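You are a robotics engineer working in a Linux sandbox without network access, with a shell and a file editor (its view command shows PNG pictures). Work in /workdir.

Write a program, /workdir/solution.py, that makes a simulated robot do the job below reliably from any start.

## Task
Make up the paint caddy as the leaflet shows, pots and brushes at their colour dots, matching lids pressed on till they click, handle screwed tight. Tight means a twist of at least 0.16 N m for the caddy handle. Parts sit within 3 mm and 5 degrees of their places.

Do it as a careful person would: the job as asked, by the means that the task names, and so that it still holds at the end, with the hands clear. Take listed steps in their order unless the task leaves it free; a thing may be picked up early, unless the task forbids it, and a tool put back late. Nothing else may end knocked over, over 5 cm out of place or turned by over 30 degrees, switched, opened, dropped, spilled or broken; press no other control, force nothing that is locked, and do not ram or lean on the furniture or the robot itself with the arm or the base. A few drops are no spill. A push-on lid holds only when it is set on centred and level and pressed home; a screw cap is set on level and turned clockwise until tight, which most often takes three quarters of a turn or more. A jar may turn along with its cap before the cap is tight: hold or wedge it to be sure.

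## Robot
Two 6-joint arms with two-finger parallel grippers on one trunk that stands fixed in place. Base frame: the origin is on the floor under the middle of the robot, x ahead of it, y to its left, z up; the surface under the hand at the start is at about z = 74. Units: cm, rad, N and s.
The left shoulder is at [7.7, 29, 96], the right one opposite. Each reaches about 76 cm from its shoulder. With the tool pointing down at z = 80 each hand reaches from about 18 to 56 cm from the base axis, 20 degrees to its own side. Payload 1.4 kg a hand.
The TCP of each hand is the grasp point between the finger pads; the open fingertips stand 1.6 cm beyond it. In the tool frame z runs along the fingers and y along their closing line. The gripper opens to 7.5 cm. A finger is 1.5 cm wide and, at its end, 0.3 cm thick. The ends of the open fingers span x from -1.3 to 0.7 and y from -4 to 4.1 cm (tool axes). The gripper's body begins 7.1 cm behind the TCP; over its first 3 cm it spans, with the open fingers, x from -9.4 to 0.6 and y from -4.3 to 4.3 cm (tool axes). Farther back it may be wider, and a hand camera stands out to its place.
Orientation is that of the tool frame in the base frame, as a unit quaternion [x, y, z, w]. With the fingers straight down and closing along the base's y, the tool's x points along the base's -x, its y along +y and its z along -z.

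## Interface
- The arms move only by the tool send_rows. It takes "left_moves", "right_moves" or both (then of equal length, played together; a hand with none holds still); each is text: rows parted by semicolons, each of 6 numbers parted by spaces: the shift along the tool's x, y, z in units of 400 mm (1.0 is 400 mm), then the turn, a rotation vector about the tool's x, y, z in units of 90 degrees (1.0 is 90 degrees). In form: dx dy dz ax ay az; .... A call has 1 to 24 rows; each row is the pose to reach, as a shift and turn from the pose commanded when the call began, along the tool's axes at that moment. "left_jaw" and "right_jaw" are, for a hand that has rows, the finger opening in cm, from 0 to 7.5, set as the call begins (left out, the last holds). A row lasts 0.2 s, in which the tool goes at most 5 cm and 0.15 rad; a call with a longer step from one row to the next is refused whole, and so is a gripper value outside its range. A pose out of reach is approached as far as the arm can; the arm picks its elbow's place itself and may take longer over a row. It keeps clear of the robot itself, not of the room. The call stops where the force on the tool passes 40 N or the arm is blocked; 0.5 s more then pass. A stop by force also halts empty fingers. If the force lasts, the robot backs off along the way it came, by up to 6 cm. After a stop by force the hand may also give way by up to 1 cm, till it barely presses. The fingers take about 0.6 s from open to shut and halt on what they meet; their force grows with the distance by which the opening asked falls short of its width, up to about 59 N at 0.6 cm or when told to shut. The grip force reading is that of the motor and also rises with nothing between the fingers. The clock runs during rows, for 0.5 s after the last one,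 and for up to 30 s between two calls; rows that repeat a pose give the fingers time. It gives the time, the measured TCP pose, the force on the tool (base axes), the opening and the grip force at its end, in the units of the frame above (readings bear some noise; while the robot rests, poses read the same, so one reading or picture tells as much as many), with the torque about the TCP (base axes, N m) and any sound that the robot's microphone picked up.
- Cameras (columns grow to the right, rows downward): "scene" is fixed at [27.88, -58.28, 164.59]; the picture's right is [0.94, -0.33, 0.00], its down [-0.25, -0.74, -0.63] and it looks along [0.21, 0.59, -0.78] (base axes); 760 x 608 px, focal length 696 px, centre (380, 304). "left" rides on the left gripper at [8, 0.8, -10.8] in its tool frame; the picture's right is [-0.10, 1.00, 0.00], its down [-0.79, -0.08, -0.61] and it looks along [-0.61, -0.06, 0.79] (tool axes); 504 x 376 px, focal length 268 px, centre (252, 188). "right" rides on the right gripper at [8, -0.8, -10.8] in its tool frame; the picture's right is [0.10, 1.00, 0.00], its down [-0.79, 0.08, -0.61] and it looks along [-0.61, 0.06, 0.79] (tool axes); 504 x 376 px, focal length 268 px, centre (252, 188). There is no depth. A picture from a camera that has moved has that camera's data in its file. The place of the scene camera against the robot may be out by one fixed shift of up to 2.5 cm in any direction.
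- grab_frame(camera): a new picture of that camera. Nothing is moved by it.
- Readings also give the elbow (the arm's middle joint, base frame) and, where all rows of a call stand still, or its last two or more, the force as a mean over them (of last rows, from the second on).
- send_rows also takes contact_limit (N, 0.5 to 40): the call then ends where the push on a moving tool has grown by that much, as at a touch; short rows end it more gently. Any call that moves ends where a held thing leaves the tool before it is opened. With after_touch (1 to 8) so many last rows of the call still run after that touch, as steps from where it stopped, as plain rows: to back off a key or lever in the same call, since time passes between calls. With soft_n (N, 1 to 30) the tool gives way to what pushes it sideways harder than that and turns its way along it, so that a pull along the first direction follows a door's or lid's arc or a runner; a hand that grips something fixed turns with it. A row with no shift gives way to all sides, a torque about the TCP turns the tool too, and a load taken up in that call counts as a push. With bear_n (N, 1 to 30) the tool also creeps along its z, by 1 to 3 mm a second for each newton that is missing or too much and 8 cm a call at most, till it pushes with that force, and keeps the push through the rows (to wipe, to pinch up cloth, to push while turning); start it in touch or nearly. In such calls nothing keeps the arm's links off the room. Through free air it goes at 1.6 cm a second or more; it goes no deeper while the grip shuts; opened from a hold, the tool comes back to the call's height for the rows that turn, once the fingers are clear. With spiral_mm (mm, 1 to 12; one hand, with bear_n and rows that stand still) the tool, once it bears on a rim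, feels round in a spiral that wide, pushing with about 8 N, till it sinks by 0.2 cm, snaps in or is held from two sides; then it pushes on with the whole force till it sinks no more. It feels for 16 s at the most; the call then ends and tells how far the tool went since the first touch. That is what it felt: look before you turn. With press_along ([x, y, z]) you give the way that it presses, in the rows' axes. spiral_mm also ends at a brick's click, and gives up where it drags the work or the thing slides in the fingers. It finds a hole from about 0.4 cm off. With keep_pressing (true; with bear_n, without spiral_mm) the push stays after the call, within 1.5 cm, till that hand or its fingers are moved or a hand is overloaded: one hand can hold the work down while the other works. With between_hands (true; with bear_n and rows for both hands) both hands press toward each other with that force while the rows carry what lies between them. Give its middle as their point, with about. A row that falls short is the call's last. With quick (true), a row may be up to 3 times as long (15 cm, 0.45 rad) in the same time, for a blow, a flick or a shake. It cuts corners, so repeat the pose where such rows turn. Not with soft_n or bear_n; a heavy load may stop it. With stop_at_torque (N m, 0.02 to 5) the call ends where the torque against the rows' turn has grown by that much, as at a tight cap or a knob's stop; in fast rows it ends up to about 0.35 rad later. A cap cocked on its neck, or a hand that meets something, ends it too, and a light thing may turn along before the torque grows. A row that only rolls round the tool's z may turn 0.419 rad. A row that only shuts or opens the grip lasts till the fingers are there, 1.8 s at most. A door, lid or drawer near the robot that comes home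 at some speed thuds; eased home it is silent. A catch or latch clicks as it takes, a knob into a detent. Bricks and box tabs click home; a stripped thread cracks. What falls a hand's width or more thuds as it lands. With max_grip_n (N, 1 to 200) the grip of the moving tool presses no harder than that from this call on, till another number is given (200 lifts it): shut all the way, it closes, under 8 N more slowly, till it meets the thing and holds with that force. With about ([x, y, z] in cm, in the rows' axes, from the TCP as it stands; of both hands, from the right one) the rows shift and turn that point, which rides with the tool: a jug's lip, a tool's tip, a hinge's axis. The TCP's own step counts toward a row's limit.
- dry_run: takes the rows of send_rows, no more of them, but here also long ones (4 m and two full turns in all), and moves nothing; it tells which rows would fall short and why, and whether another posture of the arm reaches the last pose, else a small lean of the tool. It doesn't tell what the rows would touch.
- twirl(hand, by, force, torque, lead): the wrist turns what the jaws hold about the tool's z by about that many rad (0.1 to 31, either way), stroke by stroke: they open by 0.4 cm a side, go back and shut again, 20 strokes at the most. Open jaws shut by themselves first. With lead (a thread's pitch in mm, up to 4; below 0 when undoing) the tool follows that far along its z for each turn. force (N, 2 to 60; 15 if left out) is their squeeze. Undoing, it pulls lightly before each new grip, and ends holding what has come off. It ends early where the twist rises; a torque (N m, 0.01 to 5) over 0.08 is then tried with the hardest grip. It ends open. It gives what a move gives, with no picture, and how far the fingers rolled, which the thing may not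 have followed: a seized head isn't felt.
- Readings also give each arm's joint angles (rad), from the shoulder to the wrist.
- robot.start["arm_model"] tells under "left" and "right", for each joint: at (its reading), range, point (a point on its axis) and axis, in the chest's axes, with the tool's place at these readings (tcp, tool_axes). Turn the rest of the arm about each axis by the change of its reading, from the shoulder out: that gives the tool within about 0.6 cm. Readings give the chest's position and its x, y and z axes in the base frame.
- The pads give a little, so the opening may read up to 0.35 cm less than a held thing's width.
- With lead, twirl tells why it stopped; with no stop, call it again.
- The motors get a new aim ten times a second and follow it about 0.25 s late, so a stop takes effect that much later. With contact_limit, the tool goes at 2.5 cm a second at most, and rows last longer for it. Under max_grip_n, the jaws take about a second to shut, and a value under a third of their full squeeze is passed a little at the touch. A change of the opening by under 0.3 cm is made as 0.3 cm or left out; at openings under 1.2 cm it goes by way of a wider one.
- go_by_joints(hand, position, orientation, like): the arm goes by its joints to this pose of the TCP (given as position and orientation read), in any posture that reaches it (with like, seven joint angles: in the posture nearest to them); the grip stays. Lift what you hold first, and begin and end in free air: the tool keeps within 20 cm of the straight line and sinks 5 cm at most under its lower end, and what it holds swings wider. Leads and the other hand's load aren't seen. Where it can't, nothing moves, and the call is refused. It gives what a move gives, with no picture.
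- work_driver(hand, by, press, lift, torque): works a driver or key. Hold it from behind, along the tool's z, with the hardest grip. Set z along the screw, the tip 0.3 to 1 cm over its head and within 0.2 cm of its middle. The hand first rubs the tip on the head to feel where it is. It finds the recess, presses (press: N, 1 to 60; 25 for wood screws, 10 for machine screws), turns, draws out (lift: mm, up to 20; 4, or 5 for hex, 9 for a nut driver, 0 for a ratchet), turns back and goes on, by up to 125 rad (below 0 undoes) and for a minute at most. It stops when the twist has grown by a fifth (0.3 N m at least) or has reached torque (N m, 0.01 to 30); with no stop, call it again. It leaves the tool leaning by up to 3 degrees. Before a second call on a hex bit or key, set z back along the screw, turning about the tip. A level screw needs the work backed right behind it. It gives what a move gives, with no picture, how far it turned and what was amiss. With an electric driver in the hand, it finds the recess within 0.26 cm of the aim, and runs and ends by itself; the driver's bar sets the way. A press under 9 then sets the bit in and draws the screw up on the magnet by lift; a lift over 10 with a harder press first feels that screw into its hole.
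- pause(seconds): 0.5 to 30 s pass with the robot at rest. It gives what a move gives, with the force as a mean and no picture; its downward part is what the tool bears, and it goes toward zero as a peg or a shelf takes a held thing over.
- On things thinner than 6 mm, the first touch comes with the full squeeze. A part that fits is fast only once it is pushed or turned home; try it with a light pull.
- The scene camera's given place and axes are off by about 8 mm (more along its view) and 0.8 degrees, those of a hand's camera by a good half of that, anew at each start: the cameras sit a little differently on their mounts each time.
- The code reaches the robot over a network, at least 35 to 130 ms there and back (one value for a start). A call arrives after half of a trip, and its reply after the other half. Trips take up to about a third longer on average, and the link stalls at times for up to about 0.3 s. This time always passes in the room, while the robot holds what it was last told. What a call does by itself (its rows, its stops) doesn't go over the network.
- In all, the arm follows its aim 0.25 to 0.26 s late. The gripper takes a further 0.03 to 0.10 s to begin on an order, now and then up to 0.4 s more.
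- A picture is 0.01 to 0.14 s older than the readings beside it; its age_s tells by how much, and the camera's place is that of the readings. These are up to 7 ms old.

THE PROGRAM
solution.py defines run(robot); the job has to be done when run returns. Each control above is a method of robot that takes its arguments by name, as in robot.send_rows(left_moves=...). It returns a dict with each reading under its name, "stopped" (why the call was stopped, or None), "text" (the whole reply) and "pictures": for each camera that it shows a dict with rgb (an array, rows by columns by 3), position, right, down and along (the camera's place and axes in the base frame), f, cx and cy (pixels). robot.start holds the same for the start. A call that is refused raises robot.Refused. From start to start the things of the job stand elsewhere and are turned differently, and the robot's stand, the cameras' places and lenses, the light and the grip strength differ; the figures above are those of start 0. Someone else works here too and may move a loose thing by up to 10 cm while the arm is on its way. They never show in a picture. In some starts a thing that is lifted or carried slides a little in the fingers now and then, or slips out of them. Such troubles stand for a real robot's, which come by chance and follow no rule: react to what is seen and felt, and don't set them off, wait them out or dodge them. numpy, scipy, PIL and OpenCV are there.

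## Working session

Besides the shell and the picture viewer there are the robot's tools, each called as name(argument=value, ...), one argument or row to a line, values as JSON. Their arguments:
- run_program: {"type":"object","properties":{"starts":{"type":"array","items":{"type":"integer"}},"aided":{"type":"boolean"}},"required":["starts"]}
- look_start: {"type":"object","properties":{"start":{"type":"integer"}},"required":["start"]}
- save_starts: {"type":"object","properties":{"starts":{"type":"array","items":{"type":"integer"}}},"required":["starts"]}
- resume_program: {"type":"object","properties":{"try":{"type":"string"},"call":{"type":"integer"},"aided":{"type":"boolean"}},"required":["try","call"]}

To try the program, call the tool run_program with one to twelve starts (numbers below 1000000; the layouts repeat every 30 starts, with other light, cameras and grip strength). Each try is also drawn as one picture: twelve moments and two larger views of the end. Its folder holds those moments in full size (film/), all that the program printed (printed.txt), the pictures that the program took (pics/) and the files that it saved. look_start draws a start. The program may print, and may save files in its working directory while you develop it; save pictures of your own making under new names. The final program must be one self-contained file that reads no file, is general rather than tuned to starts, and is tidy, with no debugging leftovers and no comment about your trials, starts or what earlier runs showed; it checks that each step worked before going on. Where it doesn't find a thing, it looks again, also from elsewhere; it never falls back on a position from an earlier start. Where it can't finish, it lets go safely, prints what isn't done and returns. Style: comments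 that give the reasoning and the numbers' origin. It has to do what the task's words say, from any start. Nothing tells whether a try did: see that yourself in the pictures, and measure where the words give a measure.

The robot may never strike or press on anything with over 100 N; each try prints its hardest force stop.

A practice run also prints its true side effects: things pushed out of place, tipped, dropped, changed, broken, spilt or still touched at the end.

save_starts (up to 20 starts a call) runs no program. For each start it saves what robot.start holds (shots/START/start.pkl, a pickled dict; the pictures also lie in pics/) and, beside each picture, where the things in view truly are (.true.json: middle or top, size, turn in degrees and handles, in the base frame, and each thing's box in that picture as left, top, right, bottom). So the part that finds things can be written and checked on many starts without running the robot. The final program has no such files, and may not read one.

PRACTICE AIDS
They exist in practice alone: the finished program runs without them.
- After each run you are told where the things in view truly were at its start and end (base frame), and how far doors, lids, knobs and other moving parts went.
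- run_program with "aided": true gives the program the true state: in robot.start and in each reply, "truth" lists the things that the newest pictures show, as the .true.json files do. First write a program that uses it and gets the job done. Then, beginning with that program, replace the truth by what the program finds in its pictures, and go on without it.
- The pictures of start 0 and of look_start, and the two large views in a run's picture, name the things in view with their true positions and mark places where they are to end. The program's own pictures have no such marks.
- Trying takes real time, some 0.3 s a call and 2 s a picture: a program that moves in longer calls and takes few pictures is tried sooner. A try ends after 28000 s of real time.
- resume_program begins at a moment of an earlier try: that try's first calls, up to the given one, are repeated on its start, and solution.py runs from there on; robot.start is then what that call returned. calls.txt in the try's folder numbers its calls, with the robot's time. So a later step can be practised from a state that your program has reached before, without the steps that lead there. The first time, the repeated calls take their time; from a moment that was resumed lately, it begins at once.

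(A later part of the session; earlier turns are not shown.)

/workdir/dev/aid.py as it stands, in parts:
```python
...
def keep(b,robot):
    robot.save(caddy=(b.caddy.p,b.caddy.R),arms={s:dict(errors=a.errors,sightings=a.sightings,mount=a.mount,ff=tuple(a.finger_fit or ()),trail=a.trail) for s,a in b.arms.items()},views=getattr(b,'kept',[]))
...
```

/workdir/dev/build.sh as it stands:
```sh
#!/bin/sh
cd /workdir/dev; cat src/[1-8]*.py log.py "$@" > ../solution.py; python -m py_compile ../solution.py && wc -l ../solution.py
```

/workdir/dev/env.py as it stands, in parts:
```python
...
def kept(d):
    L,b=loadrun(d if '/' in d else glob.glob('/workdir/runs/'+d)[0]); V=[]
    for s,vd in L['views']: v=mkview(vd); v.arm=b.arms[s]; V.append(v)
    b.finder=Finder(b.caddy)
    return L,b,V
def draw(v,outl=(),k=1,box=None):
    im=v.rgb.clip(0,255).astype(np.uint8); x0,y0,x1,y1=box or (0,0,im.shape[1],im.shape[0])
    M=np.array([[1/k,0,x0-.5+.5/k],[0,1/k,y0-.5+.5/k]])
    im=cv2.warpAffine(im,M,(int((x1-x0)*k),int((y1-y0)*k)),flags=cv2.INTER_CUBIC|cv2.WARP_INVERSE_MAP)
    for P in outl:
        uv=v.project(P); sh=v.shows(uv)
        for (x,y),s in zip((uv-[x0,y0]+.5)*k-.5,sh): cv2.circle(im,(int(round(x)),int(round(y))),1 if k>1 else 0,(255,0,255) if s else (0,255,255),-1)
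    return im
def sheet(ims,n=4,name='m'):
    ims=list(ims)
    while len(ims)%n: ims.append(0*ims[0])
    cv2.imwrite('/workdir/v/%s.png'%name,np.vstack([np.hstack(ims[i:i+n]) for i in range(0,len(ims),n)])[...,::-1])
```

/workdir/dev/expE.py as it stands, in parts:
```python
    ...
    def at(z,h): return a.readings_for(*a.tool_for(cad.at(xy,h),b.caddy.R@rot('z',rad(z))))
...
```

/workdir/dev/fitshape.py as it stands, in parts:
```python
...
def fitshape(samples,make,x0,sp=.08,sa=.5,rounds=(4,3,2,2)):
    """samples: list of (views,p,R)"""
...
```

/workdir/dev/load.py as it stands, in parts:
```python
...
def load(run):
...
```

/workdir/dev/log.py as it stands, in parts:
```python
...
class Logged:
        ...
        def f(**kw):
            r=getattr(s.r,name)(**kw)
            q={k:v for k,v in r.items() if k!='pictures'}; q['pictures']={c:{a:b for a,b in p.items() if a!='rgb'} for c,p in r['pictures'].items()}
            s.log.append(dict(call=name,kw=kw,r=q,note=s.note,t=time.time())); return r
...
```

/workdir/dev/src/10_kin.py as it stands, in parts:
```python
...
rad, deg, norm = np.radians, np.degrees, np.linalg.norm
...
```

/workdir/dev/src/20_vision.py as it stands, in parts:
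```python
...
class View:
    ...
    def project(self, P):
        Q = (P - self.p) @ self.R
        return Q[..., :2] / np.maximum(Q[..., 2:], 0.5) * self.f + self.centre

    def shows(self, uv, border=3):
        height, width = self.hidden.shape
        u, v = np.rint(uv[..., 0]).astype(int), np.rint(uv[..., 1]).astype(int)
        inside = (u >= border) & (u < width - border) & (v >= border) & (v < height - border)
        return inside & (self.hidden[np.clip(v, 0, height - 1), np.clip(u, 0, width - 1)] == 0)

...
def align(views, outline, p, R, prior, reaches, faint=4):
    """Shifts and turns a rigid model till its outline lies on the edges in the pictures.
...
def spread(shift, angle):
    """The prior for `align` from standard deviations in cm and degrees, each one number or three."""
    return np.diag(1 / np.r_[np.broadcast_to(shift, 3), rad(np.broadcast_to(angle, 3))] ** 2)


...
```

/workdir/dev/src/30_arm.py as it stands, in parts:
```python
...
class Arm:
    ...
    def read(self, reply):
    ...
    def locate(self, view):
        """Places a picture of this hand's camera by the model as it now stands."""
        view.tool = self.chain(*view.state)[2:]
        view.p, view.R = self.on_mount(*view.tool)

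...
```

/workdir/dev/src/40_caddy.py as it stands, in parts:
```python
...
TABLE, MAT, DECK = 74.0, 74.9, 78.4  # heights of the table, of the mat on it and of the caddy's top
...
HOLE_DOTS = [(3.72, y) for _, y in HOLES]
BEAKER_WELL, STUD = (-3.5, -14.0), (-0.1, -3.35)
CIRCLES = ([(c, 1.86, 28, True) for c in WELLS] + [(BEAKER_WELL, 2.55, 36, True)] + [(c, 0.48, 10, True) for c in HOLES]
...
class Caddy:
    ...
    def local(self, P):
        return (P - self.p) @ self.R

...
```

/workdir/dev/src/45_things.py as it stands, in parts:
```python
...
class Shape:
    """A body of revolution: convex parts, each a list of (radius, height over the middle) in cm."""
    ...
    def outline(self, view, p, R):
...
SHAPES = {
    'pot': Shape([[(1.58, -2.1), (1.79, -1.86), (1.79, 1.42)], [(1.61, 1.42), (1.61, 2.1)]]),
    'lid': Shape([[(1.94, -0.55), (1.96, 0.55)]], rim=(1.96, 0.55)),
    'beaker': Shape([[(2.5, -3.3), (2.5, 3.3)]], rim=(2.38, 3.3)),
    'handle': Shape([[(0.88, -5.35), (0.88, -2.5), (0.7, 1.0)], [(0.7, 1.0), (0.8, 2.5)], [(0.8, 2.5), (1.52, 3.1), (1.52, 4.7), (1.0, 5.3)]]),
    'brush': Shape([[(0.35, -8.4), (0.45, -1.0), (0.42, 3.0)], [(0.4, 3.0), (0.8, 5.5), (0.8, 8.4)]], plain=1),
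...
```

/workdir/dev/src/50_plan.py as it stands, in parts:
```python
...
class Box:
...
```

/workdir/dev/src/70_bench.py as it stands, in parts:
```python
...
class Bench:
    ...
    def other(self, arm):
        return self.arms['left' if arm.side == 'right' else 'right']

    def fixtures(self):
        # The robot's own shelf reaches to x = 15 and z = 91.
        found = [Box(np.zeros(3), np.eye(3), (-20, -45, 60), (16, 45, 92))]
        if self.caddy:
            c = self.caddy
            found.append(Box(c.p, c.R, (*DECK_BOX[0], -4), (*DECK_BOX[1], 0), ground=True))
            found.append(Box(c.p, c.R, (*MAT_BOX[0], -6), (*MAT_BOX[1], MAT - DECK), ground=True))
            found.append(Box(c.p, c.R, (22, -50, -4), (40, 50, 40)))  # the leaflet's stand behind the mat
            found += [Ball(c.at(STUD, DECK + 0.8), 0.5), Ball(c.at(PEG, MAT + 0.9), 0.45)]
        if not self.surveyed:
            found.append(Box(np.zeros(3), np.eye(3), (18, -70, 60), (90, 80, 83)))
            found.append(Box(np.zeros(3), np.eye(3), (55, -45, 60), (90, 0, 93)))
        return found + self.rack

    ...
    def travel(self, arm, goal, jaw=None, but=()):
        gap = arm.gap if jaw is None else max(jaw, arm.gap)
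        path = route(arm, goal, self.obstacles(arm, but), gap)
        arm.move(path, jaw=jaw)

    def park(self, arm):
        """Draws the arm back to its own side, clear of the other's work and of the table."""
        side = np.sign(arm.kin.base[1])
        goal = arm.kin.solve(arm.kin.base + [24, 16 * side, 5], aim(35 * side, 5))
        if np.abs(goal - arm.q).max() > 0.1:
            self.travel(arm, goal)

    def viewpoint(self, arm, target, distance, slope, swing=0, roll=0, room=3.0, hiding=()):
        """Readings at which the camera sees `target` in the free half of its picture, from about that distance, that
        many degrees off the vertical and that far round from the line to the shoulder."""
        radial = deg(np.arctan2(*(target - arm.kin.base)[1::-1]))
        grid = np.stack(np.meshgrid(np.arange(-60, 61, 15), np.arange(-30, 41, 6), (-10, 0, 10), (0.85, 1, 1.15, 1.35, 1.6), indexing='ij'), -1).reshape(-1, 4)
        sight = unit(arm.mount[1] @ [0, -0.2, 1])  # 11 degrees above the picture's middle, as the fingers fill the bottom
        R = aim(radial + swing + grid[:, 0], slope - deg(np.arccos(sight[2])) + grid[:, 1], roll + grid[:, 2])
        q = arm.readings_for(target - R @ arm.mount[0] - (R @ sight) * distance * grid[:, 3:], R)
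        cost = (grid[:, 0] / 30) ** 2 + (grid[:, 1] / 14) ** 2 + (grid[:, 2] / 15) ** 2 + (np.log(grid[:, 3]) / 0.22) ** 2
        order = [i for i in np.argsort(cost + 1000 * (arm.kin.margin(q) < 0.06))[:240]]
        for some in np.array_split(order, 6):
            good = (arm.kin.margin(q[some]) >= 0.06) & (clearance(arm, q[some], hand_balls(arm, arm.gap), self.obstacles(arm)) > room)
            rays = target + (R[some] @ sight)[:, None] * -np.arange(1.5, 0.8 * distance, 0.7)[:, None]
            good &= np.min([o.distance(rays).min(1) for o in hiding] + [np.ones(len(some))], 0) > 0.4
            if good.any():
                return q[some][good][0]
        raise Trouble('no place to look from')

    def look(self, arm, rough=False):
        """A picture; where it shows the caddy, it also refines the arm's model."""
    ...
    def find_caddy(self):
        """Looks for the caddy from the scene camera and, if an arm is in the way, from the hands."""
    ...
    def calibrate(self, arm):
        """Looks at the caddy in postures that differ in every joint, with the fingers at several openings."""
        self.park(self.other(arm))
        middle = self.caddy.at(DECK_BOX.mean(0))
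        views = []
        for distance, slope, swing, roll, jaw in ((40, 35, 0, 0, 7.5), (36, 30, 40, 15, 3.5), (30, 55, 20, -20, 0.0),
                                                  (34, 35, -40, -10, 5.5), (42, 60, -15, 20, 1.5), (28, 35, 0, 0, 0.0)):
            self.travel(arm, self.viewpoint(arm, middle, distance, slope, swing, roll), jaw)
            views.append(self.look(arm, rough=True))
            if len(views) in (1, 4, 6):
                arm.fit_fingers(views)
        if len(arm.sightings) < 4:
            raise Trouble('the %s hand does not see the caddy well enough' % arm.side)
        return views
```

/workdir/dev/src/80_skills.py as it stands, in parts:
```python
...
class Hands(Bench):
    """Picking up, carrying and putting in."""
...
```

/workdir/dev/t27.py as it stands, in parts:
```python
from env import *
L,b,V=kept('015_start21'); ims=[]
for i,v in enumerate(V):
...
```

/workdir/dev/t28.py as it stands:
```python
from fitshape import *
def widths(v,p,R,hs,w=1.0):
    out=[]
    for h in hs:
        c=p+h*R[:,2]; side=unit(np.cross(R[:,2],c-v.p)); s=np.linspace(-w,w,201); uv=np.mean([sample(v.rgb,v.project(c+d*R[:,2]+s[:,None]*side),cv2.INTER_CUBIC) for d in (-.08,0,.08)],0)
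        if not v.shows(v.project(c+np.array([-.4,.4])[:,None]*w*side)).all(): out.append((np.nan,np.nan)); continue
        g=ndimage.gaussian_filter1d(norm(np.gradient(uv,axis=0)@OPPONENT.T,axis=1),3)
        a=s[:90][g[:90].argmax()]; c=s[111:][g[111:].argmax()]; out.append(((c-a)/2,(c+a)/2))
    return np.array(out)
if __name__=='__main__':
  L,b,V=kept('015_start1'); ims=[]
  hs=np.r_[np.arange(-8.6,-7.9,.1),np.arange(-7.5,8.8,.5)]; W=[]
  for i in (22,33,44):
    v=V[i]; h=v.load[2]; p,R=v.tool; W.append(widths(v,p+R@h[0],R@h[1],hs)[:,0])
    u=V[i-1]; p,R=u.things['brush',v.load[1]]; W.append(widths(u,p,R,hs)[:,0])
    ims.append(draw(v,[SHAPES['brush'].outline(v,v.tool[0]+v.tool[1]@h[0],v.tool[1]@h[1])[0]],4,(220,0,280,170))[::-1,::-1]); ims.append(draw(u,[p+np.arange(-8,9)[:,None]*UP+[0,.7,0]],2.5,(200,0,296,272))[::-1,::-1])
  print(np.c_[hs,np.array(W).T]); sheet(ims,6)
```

View /workdir/v/m.png

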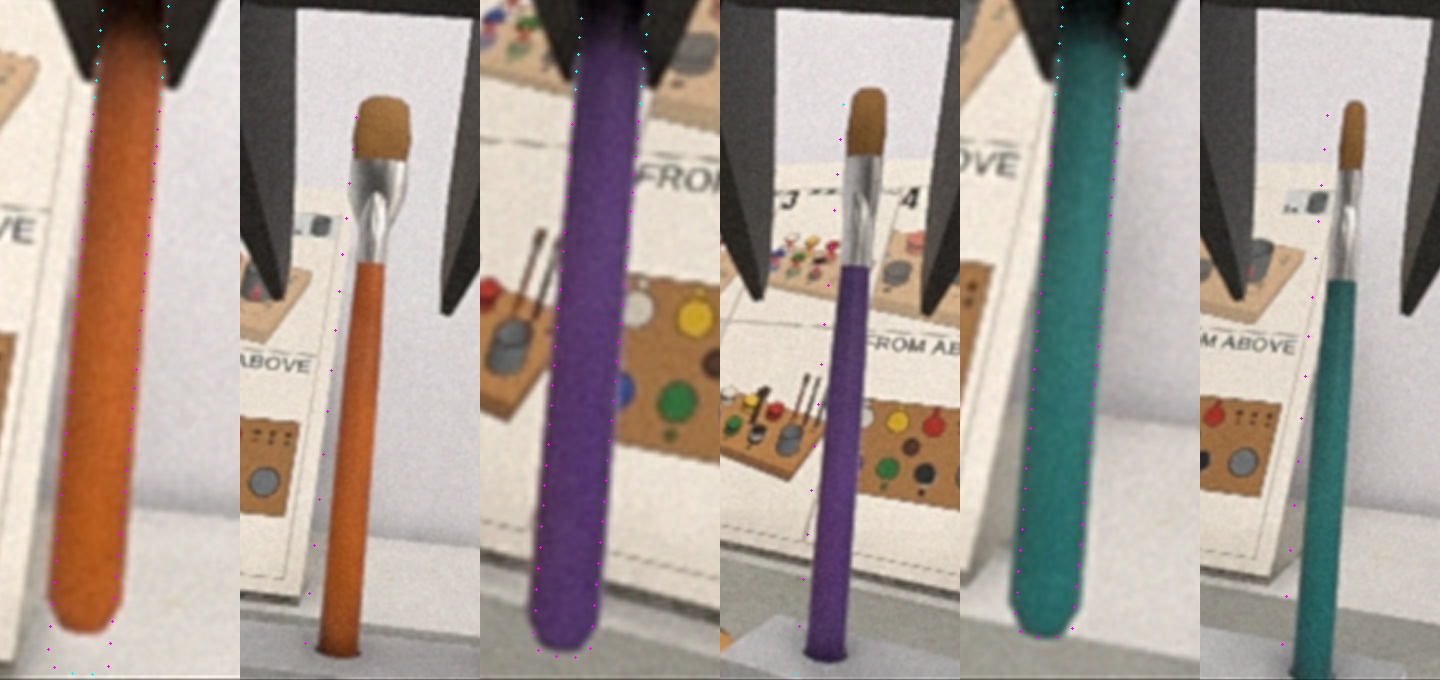

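```bash
cd /workdir/dev; cat > t29.py <<'EOF'
from t28 import *
L,b,V=kept('015_start21'); ims=[]
for i,v in enumerate(V):
    if i>14 and i<27: print(i,v.arm.side,v.load and v.load[:2],v.gap); im=draw(v,[],1)[::-1,::-1].copy(); cv2.putText(im,'%d'%i,(4,14),0,.5,(255,0,0)); ims.append(im)
sheet(ims,4)
hs=np.arange(-5.6,5.6,.3); p=b.caddy.at(STUD,DECK+8.4)+[.1,.05,0]; W=[]
for i in (22,23):
    v=V[i]; v.hidden*=0; W.append(widths(v,p,np.eye(3),hs,1.9))
print(np.c_[hs,np.hstack(W)])
EOF
python t29.py
```

```text
15 left None 0.0
16 left None 0.0
17 left None 5.73
18 left ('handle', 'brown') 2.97
19 left ('handle', 'brown') 2.97
20 left None 5.67
21 left ('handle', 'brown') 3.0
22 left ('handle', 'brown') 3.0
23 right None 0.0
24 left ('handle', 'brown') 3.0
25 right None 0.0
26 right None 0.0
[[-5.6    nan   nan  0.99 -0.53]
 [-5.3    nan   nan  0.88  0.14]
 [-5.     nan   nan  0.87  0.13]
 [-4.7   0.94  0.01  0.92  0.16]
 [-4.4   0.94 -0.01  0.9   0.14]
 [-4.1   0.91  0.04  0.9   0.12]
 [-3.8   0.93  0.    0.9   0.1 ]
 [-3.5   0.94  0.01  0.9   0.1 ]
 [-3.2   0.93  0.    0.93  0.06]
 [-2.9   0.91  0.    0.97  0.02]
 [-2.6   0.89  0.    1.44  0.38]
 [-2.3   0.87  0.    1.11 -0.05]
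 [-2.    0.85  0.    1.22 -0.02]
 [-1.7   0.84  0.    1.33  0.  ]
 [-1.4   0.82  0.    1.5   0.02]
 [-1.1   0.8   0.    1.76  0.07]
 [-0.8   0.79  0.01  1.9   0.  ]
 [-0.5   0.77  0.01  1.05 -0.85]
 [-0.2   0.75  0.01  0.74 -0.49]
 [ 0.1   0.73 -0.01  1.04 -0.75]
 [ 0.4   0.71 -0.01  0.29  0.01]
 [ 0.7   0.68  0.    1.12 -0.78]
 [ 1.    1.16 -0.15  0.47 -0.08]
 [ 1.3   1.61  0.28  0.42  0.04]
 [ 1.6   1.49  0.14  0.52 -0.01]
 [ 1.9   1.47  0.43  0.48  0.09]
 [ 2.2   0.91 -0.09  1.04 -0.42]
 [ 2.5   0.86 -0.03  0.96 -0.29]
 [ 2.8   1.4   0.5   0.47  0.27]
 [ 3.1   1.82  0.08  0.49  0.29]
 [ 3.4   1.68 -0.22  1.06 -0.23]
 [ 3.7   1.63 -0.11  0.57  0.36]
 [ 4.    1.62 -0.07  0.6   0.37]
 [ 4.3   1.33 -0.27  0.62  0.41]
 [ 4.6   1.57 -0.01  0.65  0.44]
 [ 4.9   1.56 -0.02  0.77  0.37]
 [ 5.2   1.35  0.06  0.7   0.49]
 [ 5.5   1.44  0.02  0.88  0.58]]
```

View /workdir/v/m.png

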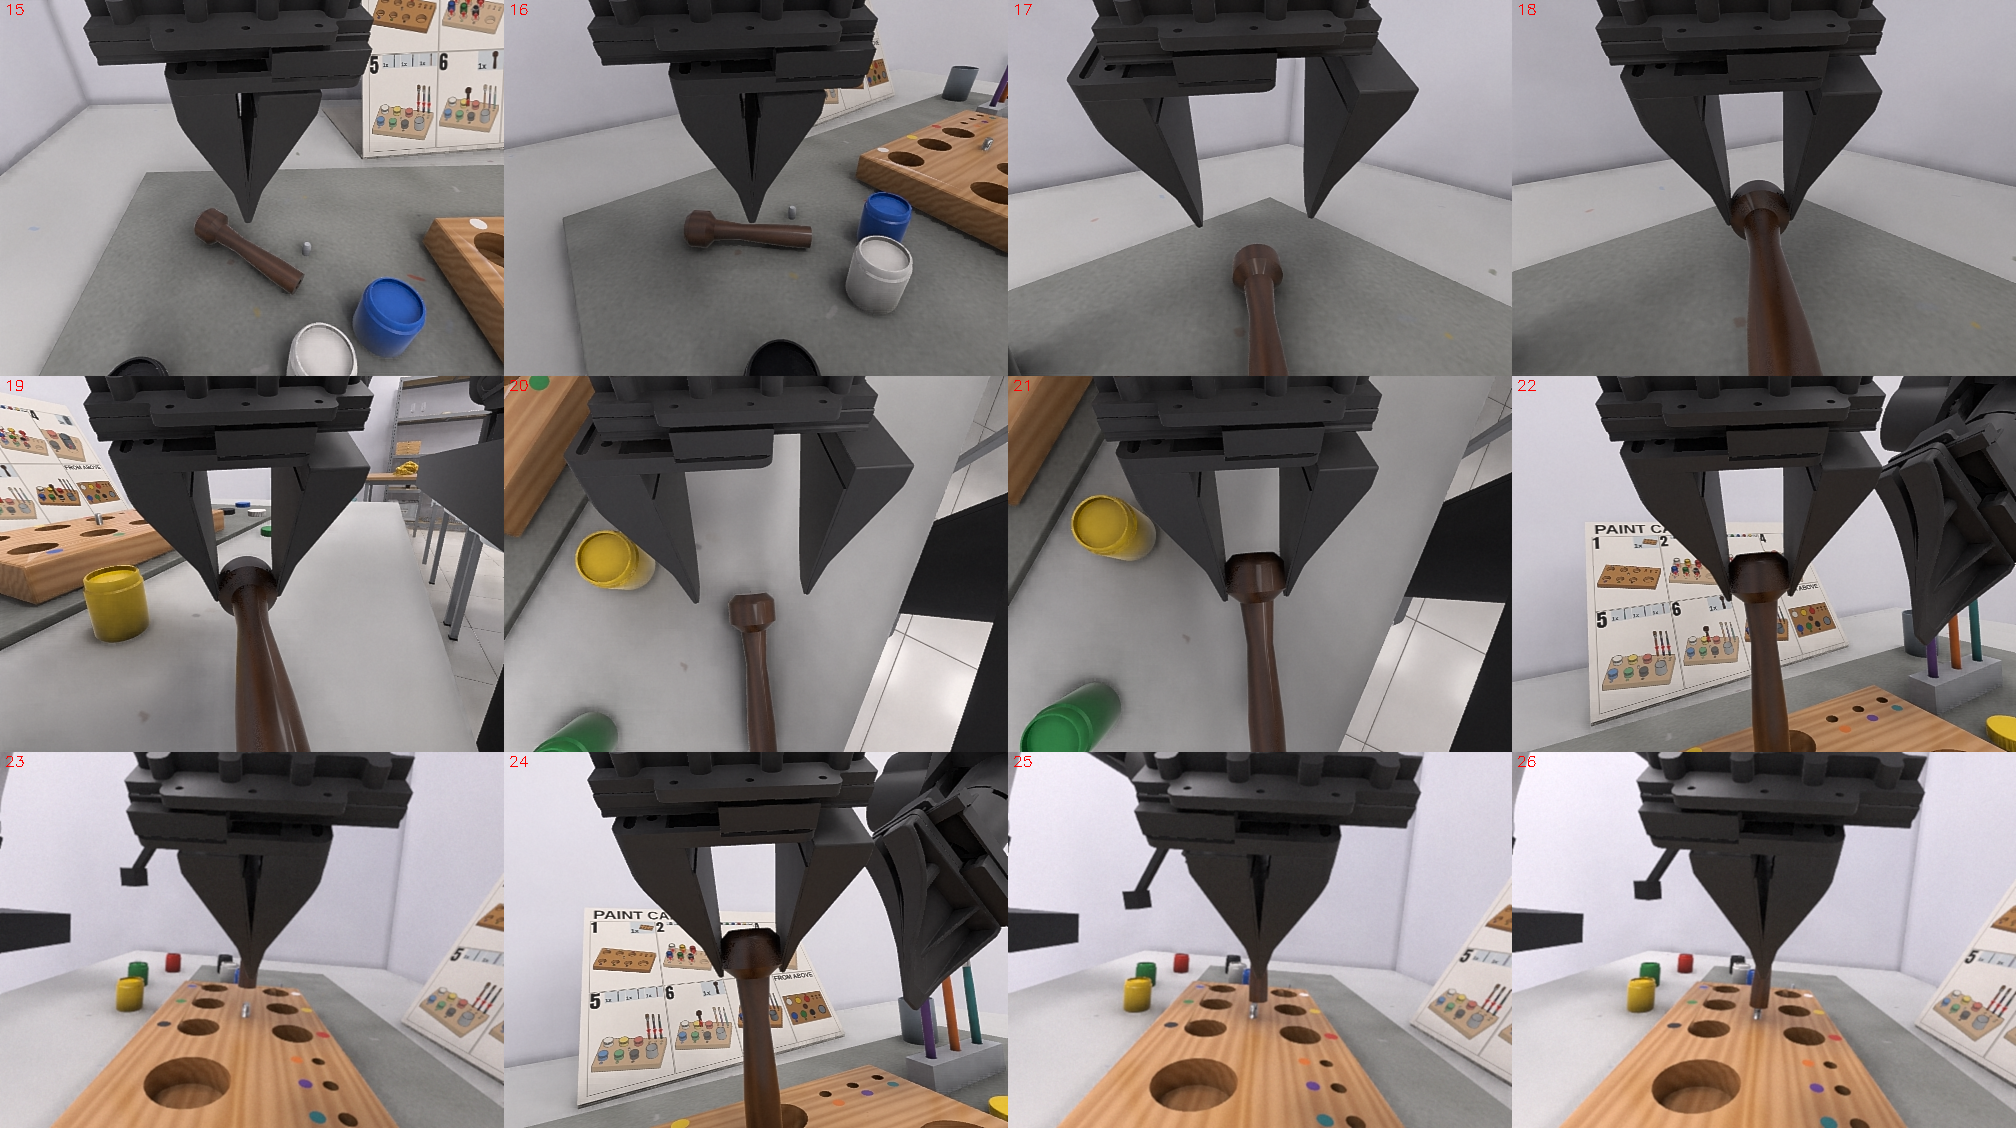

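```bash
cd /workdir/dev; cat > t30.py <<'EOF'
from t28 import *
L,b,V=kept('015_start21'); ims=[]
for v in V: v.arm.locate(v)
sh=SHAPES['handle']
p,R=V[17].things['handle','brown']; S=[([V[15],V[16],V[17]],p,R)]
p,R=V[20].things['handle','brown']; f=align([V[20]],sh.outline,p,R,spread((.5,.5,.05),(3,3,3)),(8,6,4,3,2)); S.append(([V[20]],f.p,f.R))
S.append(([V[22],V[23]],b.caddy.at(STUD,DECK+8.4)+[.1,.05,0],np.eye(3)))
mk=lambda x:Shape([[(x[0],-5.35),(x[1],x[2]),(x[3],x[4])],[(x[3],x[4]),(x[5],x[6])],[(x[5],x[6]),(x[7],x[8]),(x[7],x[9]),(x[10],x[11])]])
x,poses=fitshape(S,mk,[.9,.9,-3.1,.68,1.0,.8,2.4,1.55,3.1,4.7,1.0,5.35],.12,1,(6,5,4,4,3,3,2,2,2,2))
for (vs,_,_),(p,R) in zip(S,poses):
    print(p,R[:,2])
    for v in vs:
        u,w=v.project(p).astype(int); ims.append(draw(v,[mk(x).outline(v,p,R)[0]],2.4,(u-90,w-110,u+90,w+110))[::-1,::-1])
sheet(ims,3)
# stud
S=[v for v in V[:24] if norm(v.p-b.caddy.at(STUD))<34 and v.shows(v.project(b.caddy.at(STUD,DECK+1)))]
L1,b1,V1=kept('015_start1')
for bb,VV in ((b,V[:24]),(b1,V1)):
    for v in VV: v.arm.locate(v)
    vs=[v for v in VV if norm(v.p-bb.caddy.at(STUD))<34 and v.shows(v.project(bb.caddy.at(STUD,DECK+1)))]
    x,poses=fitshape([(vs,bb.caddy.at(STUD),np.eye(3))],lambda x:Shape([[(x[0],0),(x[0],x[1]),(x[2],x[1]+.1)]]),[.35,1.2,.28],(.3,.3,.01),.01,(3,3,2,2,2)); print(len(vs),bb.caddy.local(poses[0][0]))
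EOF
python t30.py
```

```text
[ 0.92  0.92 -3.22  0.67  0.69  0.85  2.47  1.56  3.38  4.74  1.06  5.35] miss 0.80 mean shift [-0.07  0.04 -0.09]
[ 0.92  0.92 -3.19  0.68  0.57  0.89  2.68  1.56  3.49  4.76  1.1   5.33] miss 0.44 mean shift [-0.03  0.02 -0.09]
[ 0.92  0.92 -3.27  0.68  0.58  0.91  2.86  1.57  3.5   4.78  1.11  5.33] miss 0.40 mean shift [-0.02  0.02 -0.07]
[ 0.92  0.92 -3.32  0.67  0.55  0.9   2.87  1.57  3.49  4.78  1.11  5.33] miss 0.38 mean shift [-0.01  0.01 -0.07]
[ 0.92  0.92 -3.33  0.67  0.56  0.9   2.86  1.57  3.49  4.78  1.11  5.33] miss 0.36 mean shift [-0.01  0.01 -0.08]
[ 0.91  0.92 -3.36  0.67  0.55  0.89  2.86  1.57  3.48  4.78  1.12  5.33] miss 0.32 mean shift [-0.02  0.01 -0.08]
[ 0.91  0.92 -3.36  0.67  0.59  0.89  2.87  1.57  3.48  4.78  1.11  5.33] miss 0.30 mean shift [-0.02  0.01 -0.08]
[ 0.91  0.92 -3.39  0.67  0.62  0.89  2.87  1.57  3.48  4.78  1.12  5.33] miss 0.29 mean shift [-0.02  0.01 -0.08]
[ 0.91  0.92 -3.38  0.67  0.64  0.89  2.88  1.57  3.48  4.79  1.11  5.33] miss 0.23 mean shift [-0.02  0.01 -0.07]
[ 0.9   0.92 -3.39  0.66  0.67  0.89  2.88  1.57  3.48  4.79  1.11  5.34] miss 0.24 mean shift [-0.02  0.01 -0.07]
sd [0.02 0.01 0.2  0.01 0.09 0.01 0.04 0.01 0.04 0.04 0.03 0.02]
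[60.83 35.08 76.24] [0.62 0.78 0.07]
[26.44 19.62 75.42] [ 0.51 -0.86  0.03]
[54.19  5.71 86.9 ] [ 0.01 -0.01  1.  ]
[0.28 1.28 0.25] miss 1.18 mean shift [ 0.04  0.07 -0.  ]
[0.25 1.35 0.25] miss 0.79 mean shift [ 0.03  0.09 -0.  ]
[0.25 1.35 0.26] miss 0.43 mean shift [ 0.02  0.1  -0.  ]
[0.26 1.35 0.26] miss 0.46 mean shift [ 0.03  0.11 -0.  ]
[0.27 1.34 0.27] miss 0.44 mean shift [ 0.03  0.11 -0.  ]
sd [0.02 0.05 0.03]
5 [-0.07 -3.24 -0.  ]
[0.35 1.16 0.27] miss 0.99 mean shift [-0.02  0.    0.01]
[0.35 1.11 0.32] miss 0.98 mean shift [-0.03  0.01  0.02]
[0.35 1.14 0.27] miss 0.78 mean shift [-0.03  0.01  0.01]
[0.35 1.13 0.29] miss 0.74 mean shift [-0.04  0.02  0.01]
[0.35 1.15 0.27] miss 0.70 mean shift [-0.04  0.02  0.  ]
sd [0.01 0.03 0.03]
29 [-0.14 -3.33  0.  ]
```

View /workdir/v/m.png

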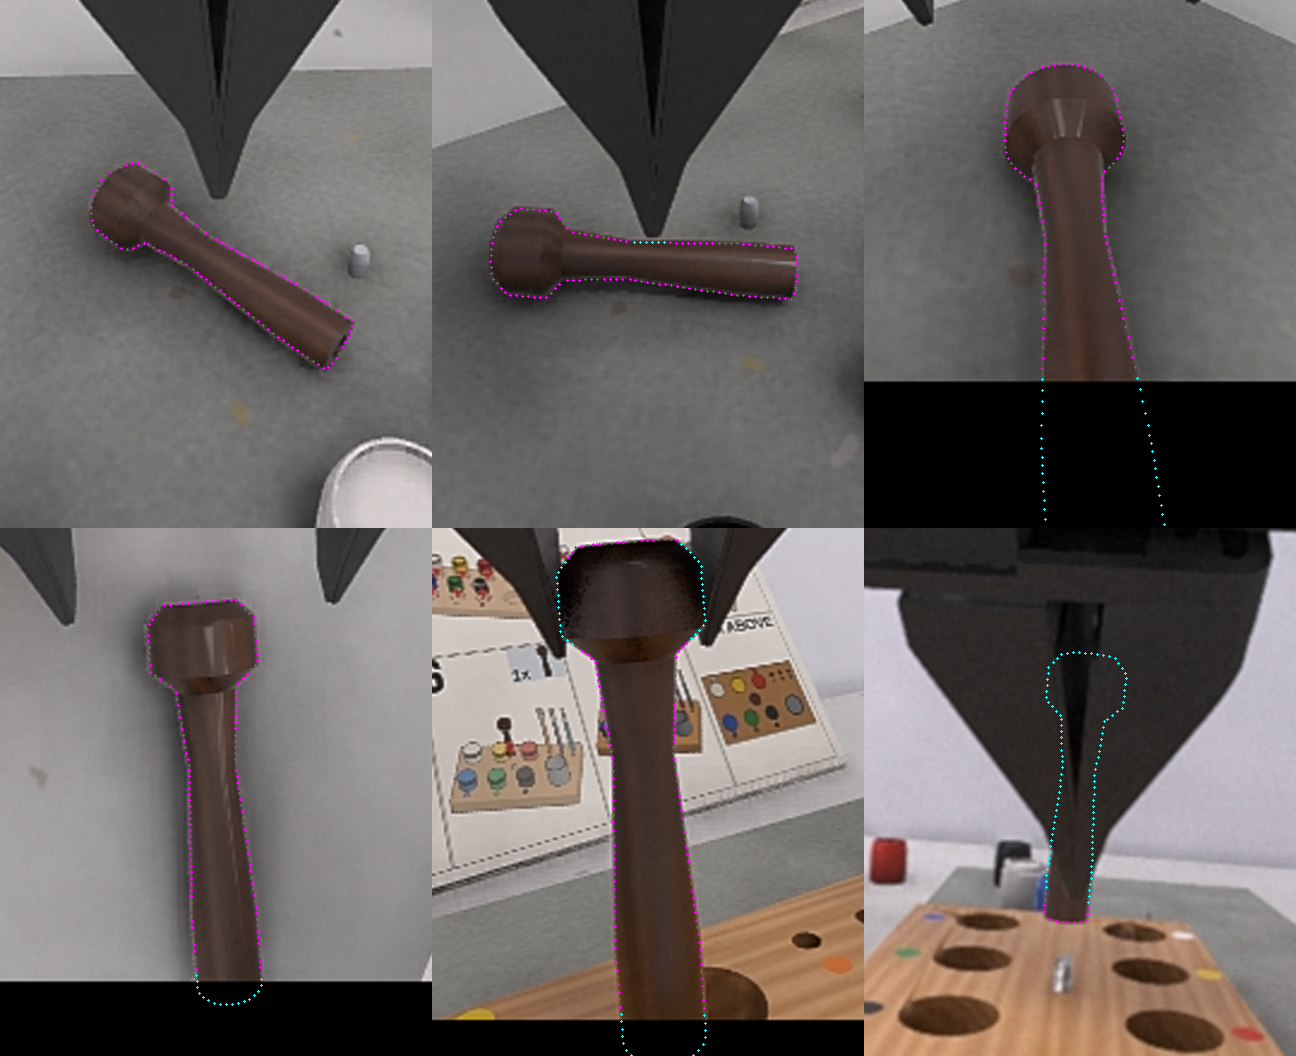

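```bash
cd /workdir/dev; cat > ed.py <<'EOF'
def sub(f,a,b):
    f='/workdir/dev/src/'+f if not f.startswith('/') else f
    s=open(f).read(); assert s.count(a)==1,(f,a[:60],s.count(a)); open(f,'w').write(s.replace(a,b))
def cut(f,a,z,b):
    """replace from the start of a up to (not including) z"""
    f='/workdir/dev/src/'+f if not f.startswith('/') else f
    s=open(f).read(); assert s.count(a)==1,(f,a[:60],s.count(a)); i=s.index(a); j=s.index(z,i+1) if z else len(s); open(f,'w').write(s[:i]+b+s[j:])
EOF
python - <<'EOF'
from ed import *
cut('45_things.py',"    'handle': Shape(","}\n","""    'handle': Shape([[(0.91, -5.35), (0.91, -3.4), (0.66, 0.67)], [(0.66, 0.67), (0.89, 2.88)],
                     [(0.89, 2.88), (1.56, 3.48), (1.56, 4.79), (1.11, 5.35)]]),
    'brush': Shape([[(0.28, -8.4), (0.435, -8.1), (0.435, 1.2), (0.38, 3.6)], [(0.38, 3.6), (0.8, 6.3), (0.8, 8.4)]], plain=1),
""")
sub('40_caddy.py',"(-3.5, -14.0), (-0.1, -3.35)","(-3.5, -14.0), (0.0, -3.2)")
cut('70_bench.py',"        if not self.surveyed:","        return found + self.rack","""        if not self.surveyed:  # anything as tall as a brush may stand anywhere
            found.append(Box(np.zeros(3), np.eye(3), (18, -80, 60), (90, 80, MAT + 17)))
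""")
sub('70_bench.py',"room=3.0","room=2.5")
sub('70_bench.py',"""((40, 35, 0, 0, 7.5), (36, 30, 40, 15, 3.5), (30, 55, 20, -20, 0.0),
                                                  (34, 35, -40, -10, 5.5), (42, 60, -15, 20, 1.5), (28, 35, 0, 0, 0.0))""",
"""((40, 35, 0, 0, 7.5), (36, 30, 40, 15, 3.5), (34, 55, 20, -20, 0.0),
                                                  (36, 35, -40, -10, 5.5), (42, 60, -15, 20, 1.5), (32, 45, 0, 0, 0.0))""")
s=open('src/70_bench.py').read()
open('src/70_bench.py','w').write(s+'''
    def scan(self, arm):
        """Pictures of the arm's half of the table, each part of it from two directions at least."""
        self.park(self.other(arm))
        side = np.sign(arm.kin.base[1])
        views = []
        for x, y, slope, swing in ((-20, 12, 15, 0), (-22, 34, 15, 0), (-6, 40, 30, -25), (10, 34, 42, 20), (10, 22, 42, -25), (-6, 22, 25, 25)):
            try:
                self.travel(arm, self.viewpoint(arm, self.caddy.at((x, side * y - 4), MAT), 34, slope, side * swing), 0)
            except Trouble:
                continue
            views.append(self.look(arm))
        return views
''')
EOF
cat > expF.py <<'EOF'

DEBUG=1
def _run(robot):
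    np.set_printoptions(precision=2,suppress=True,linewidth=200)
    robot=Logged(robot); b=Hands(robot)
    try:
        b.find_caddy()
        for s in ('right','left'): b.calibrate(b.arms[s]); print(len(b.scan(b.arms[s])))
        b.park(b.arms['left']); sc=robot.grab_frame(camera='scene')['pictures']['scene']; pickle.dump(sc,open('scene.pkl','wb'))
    except Exception:
        import traceback; traceback.print_exc()
    finally: keep(b,robot)
def run(robot):
    import contextlib
    with open('out.txt','w',buffering=1) as f, contextlib.redirect_stdout(f), contextlib.redirect_stderr(f): _run(robot)
EOF
./build.sh aid.py expF.py
```

```text
1520 ../solution.py
```

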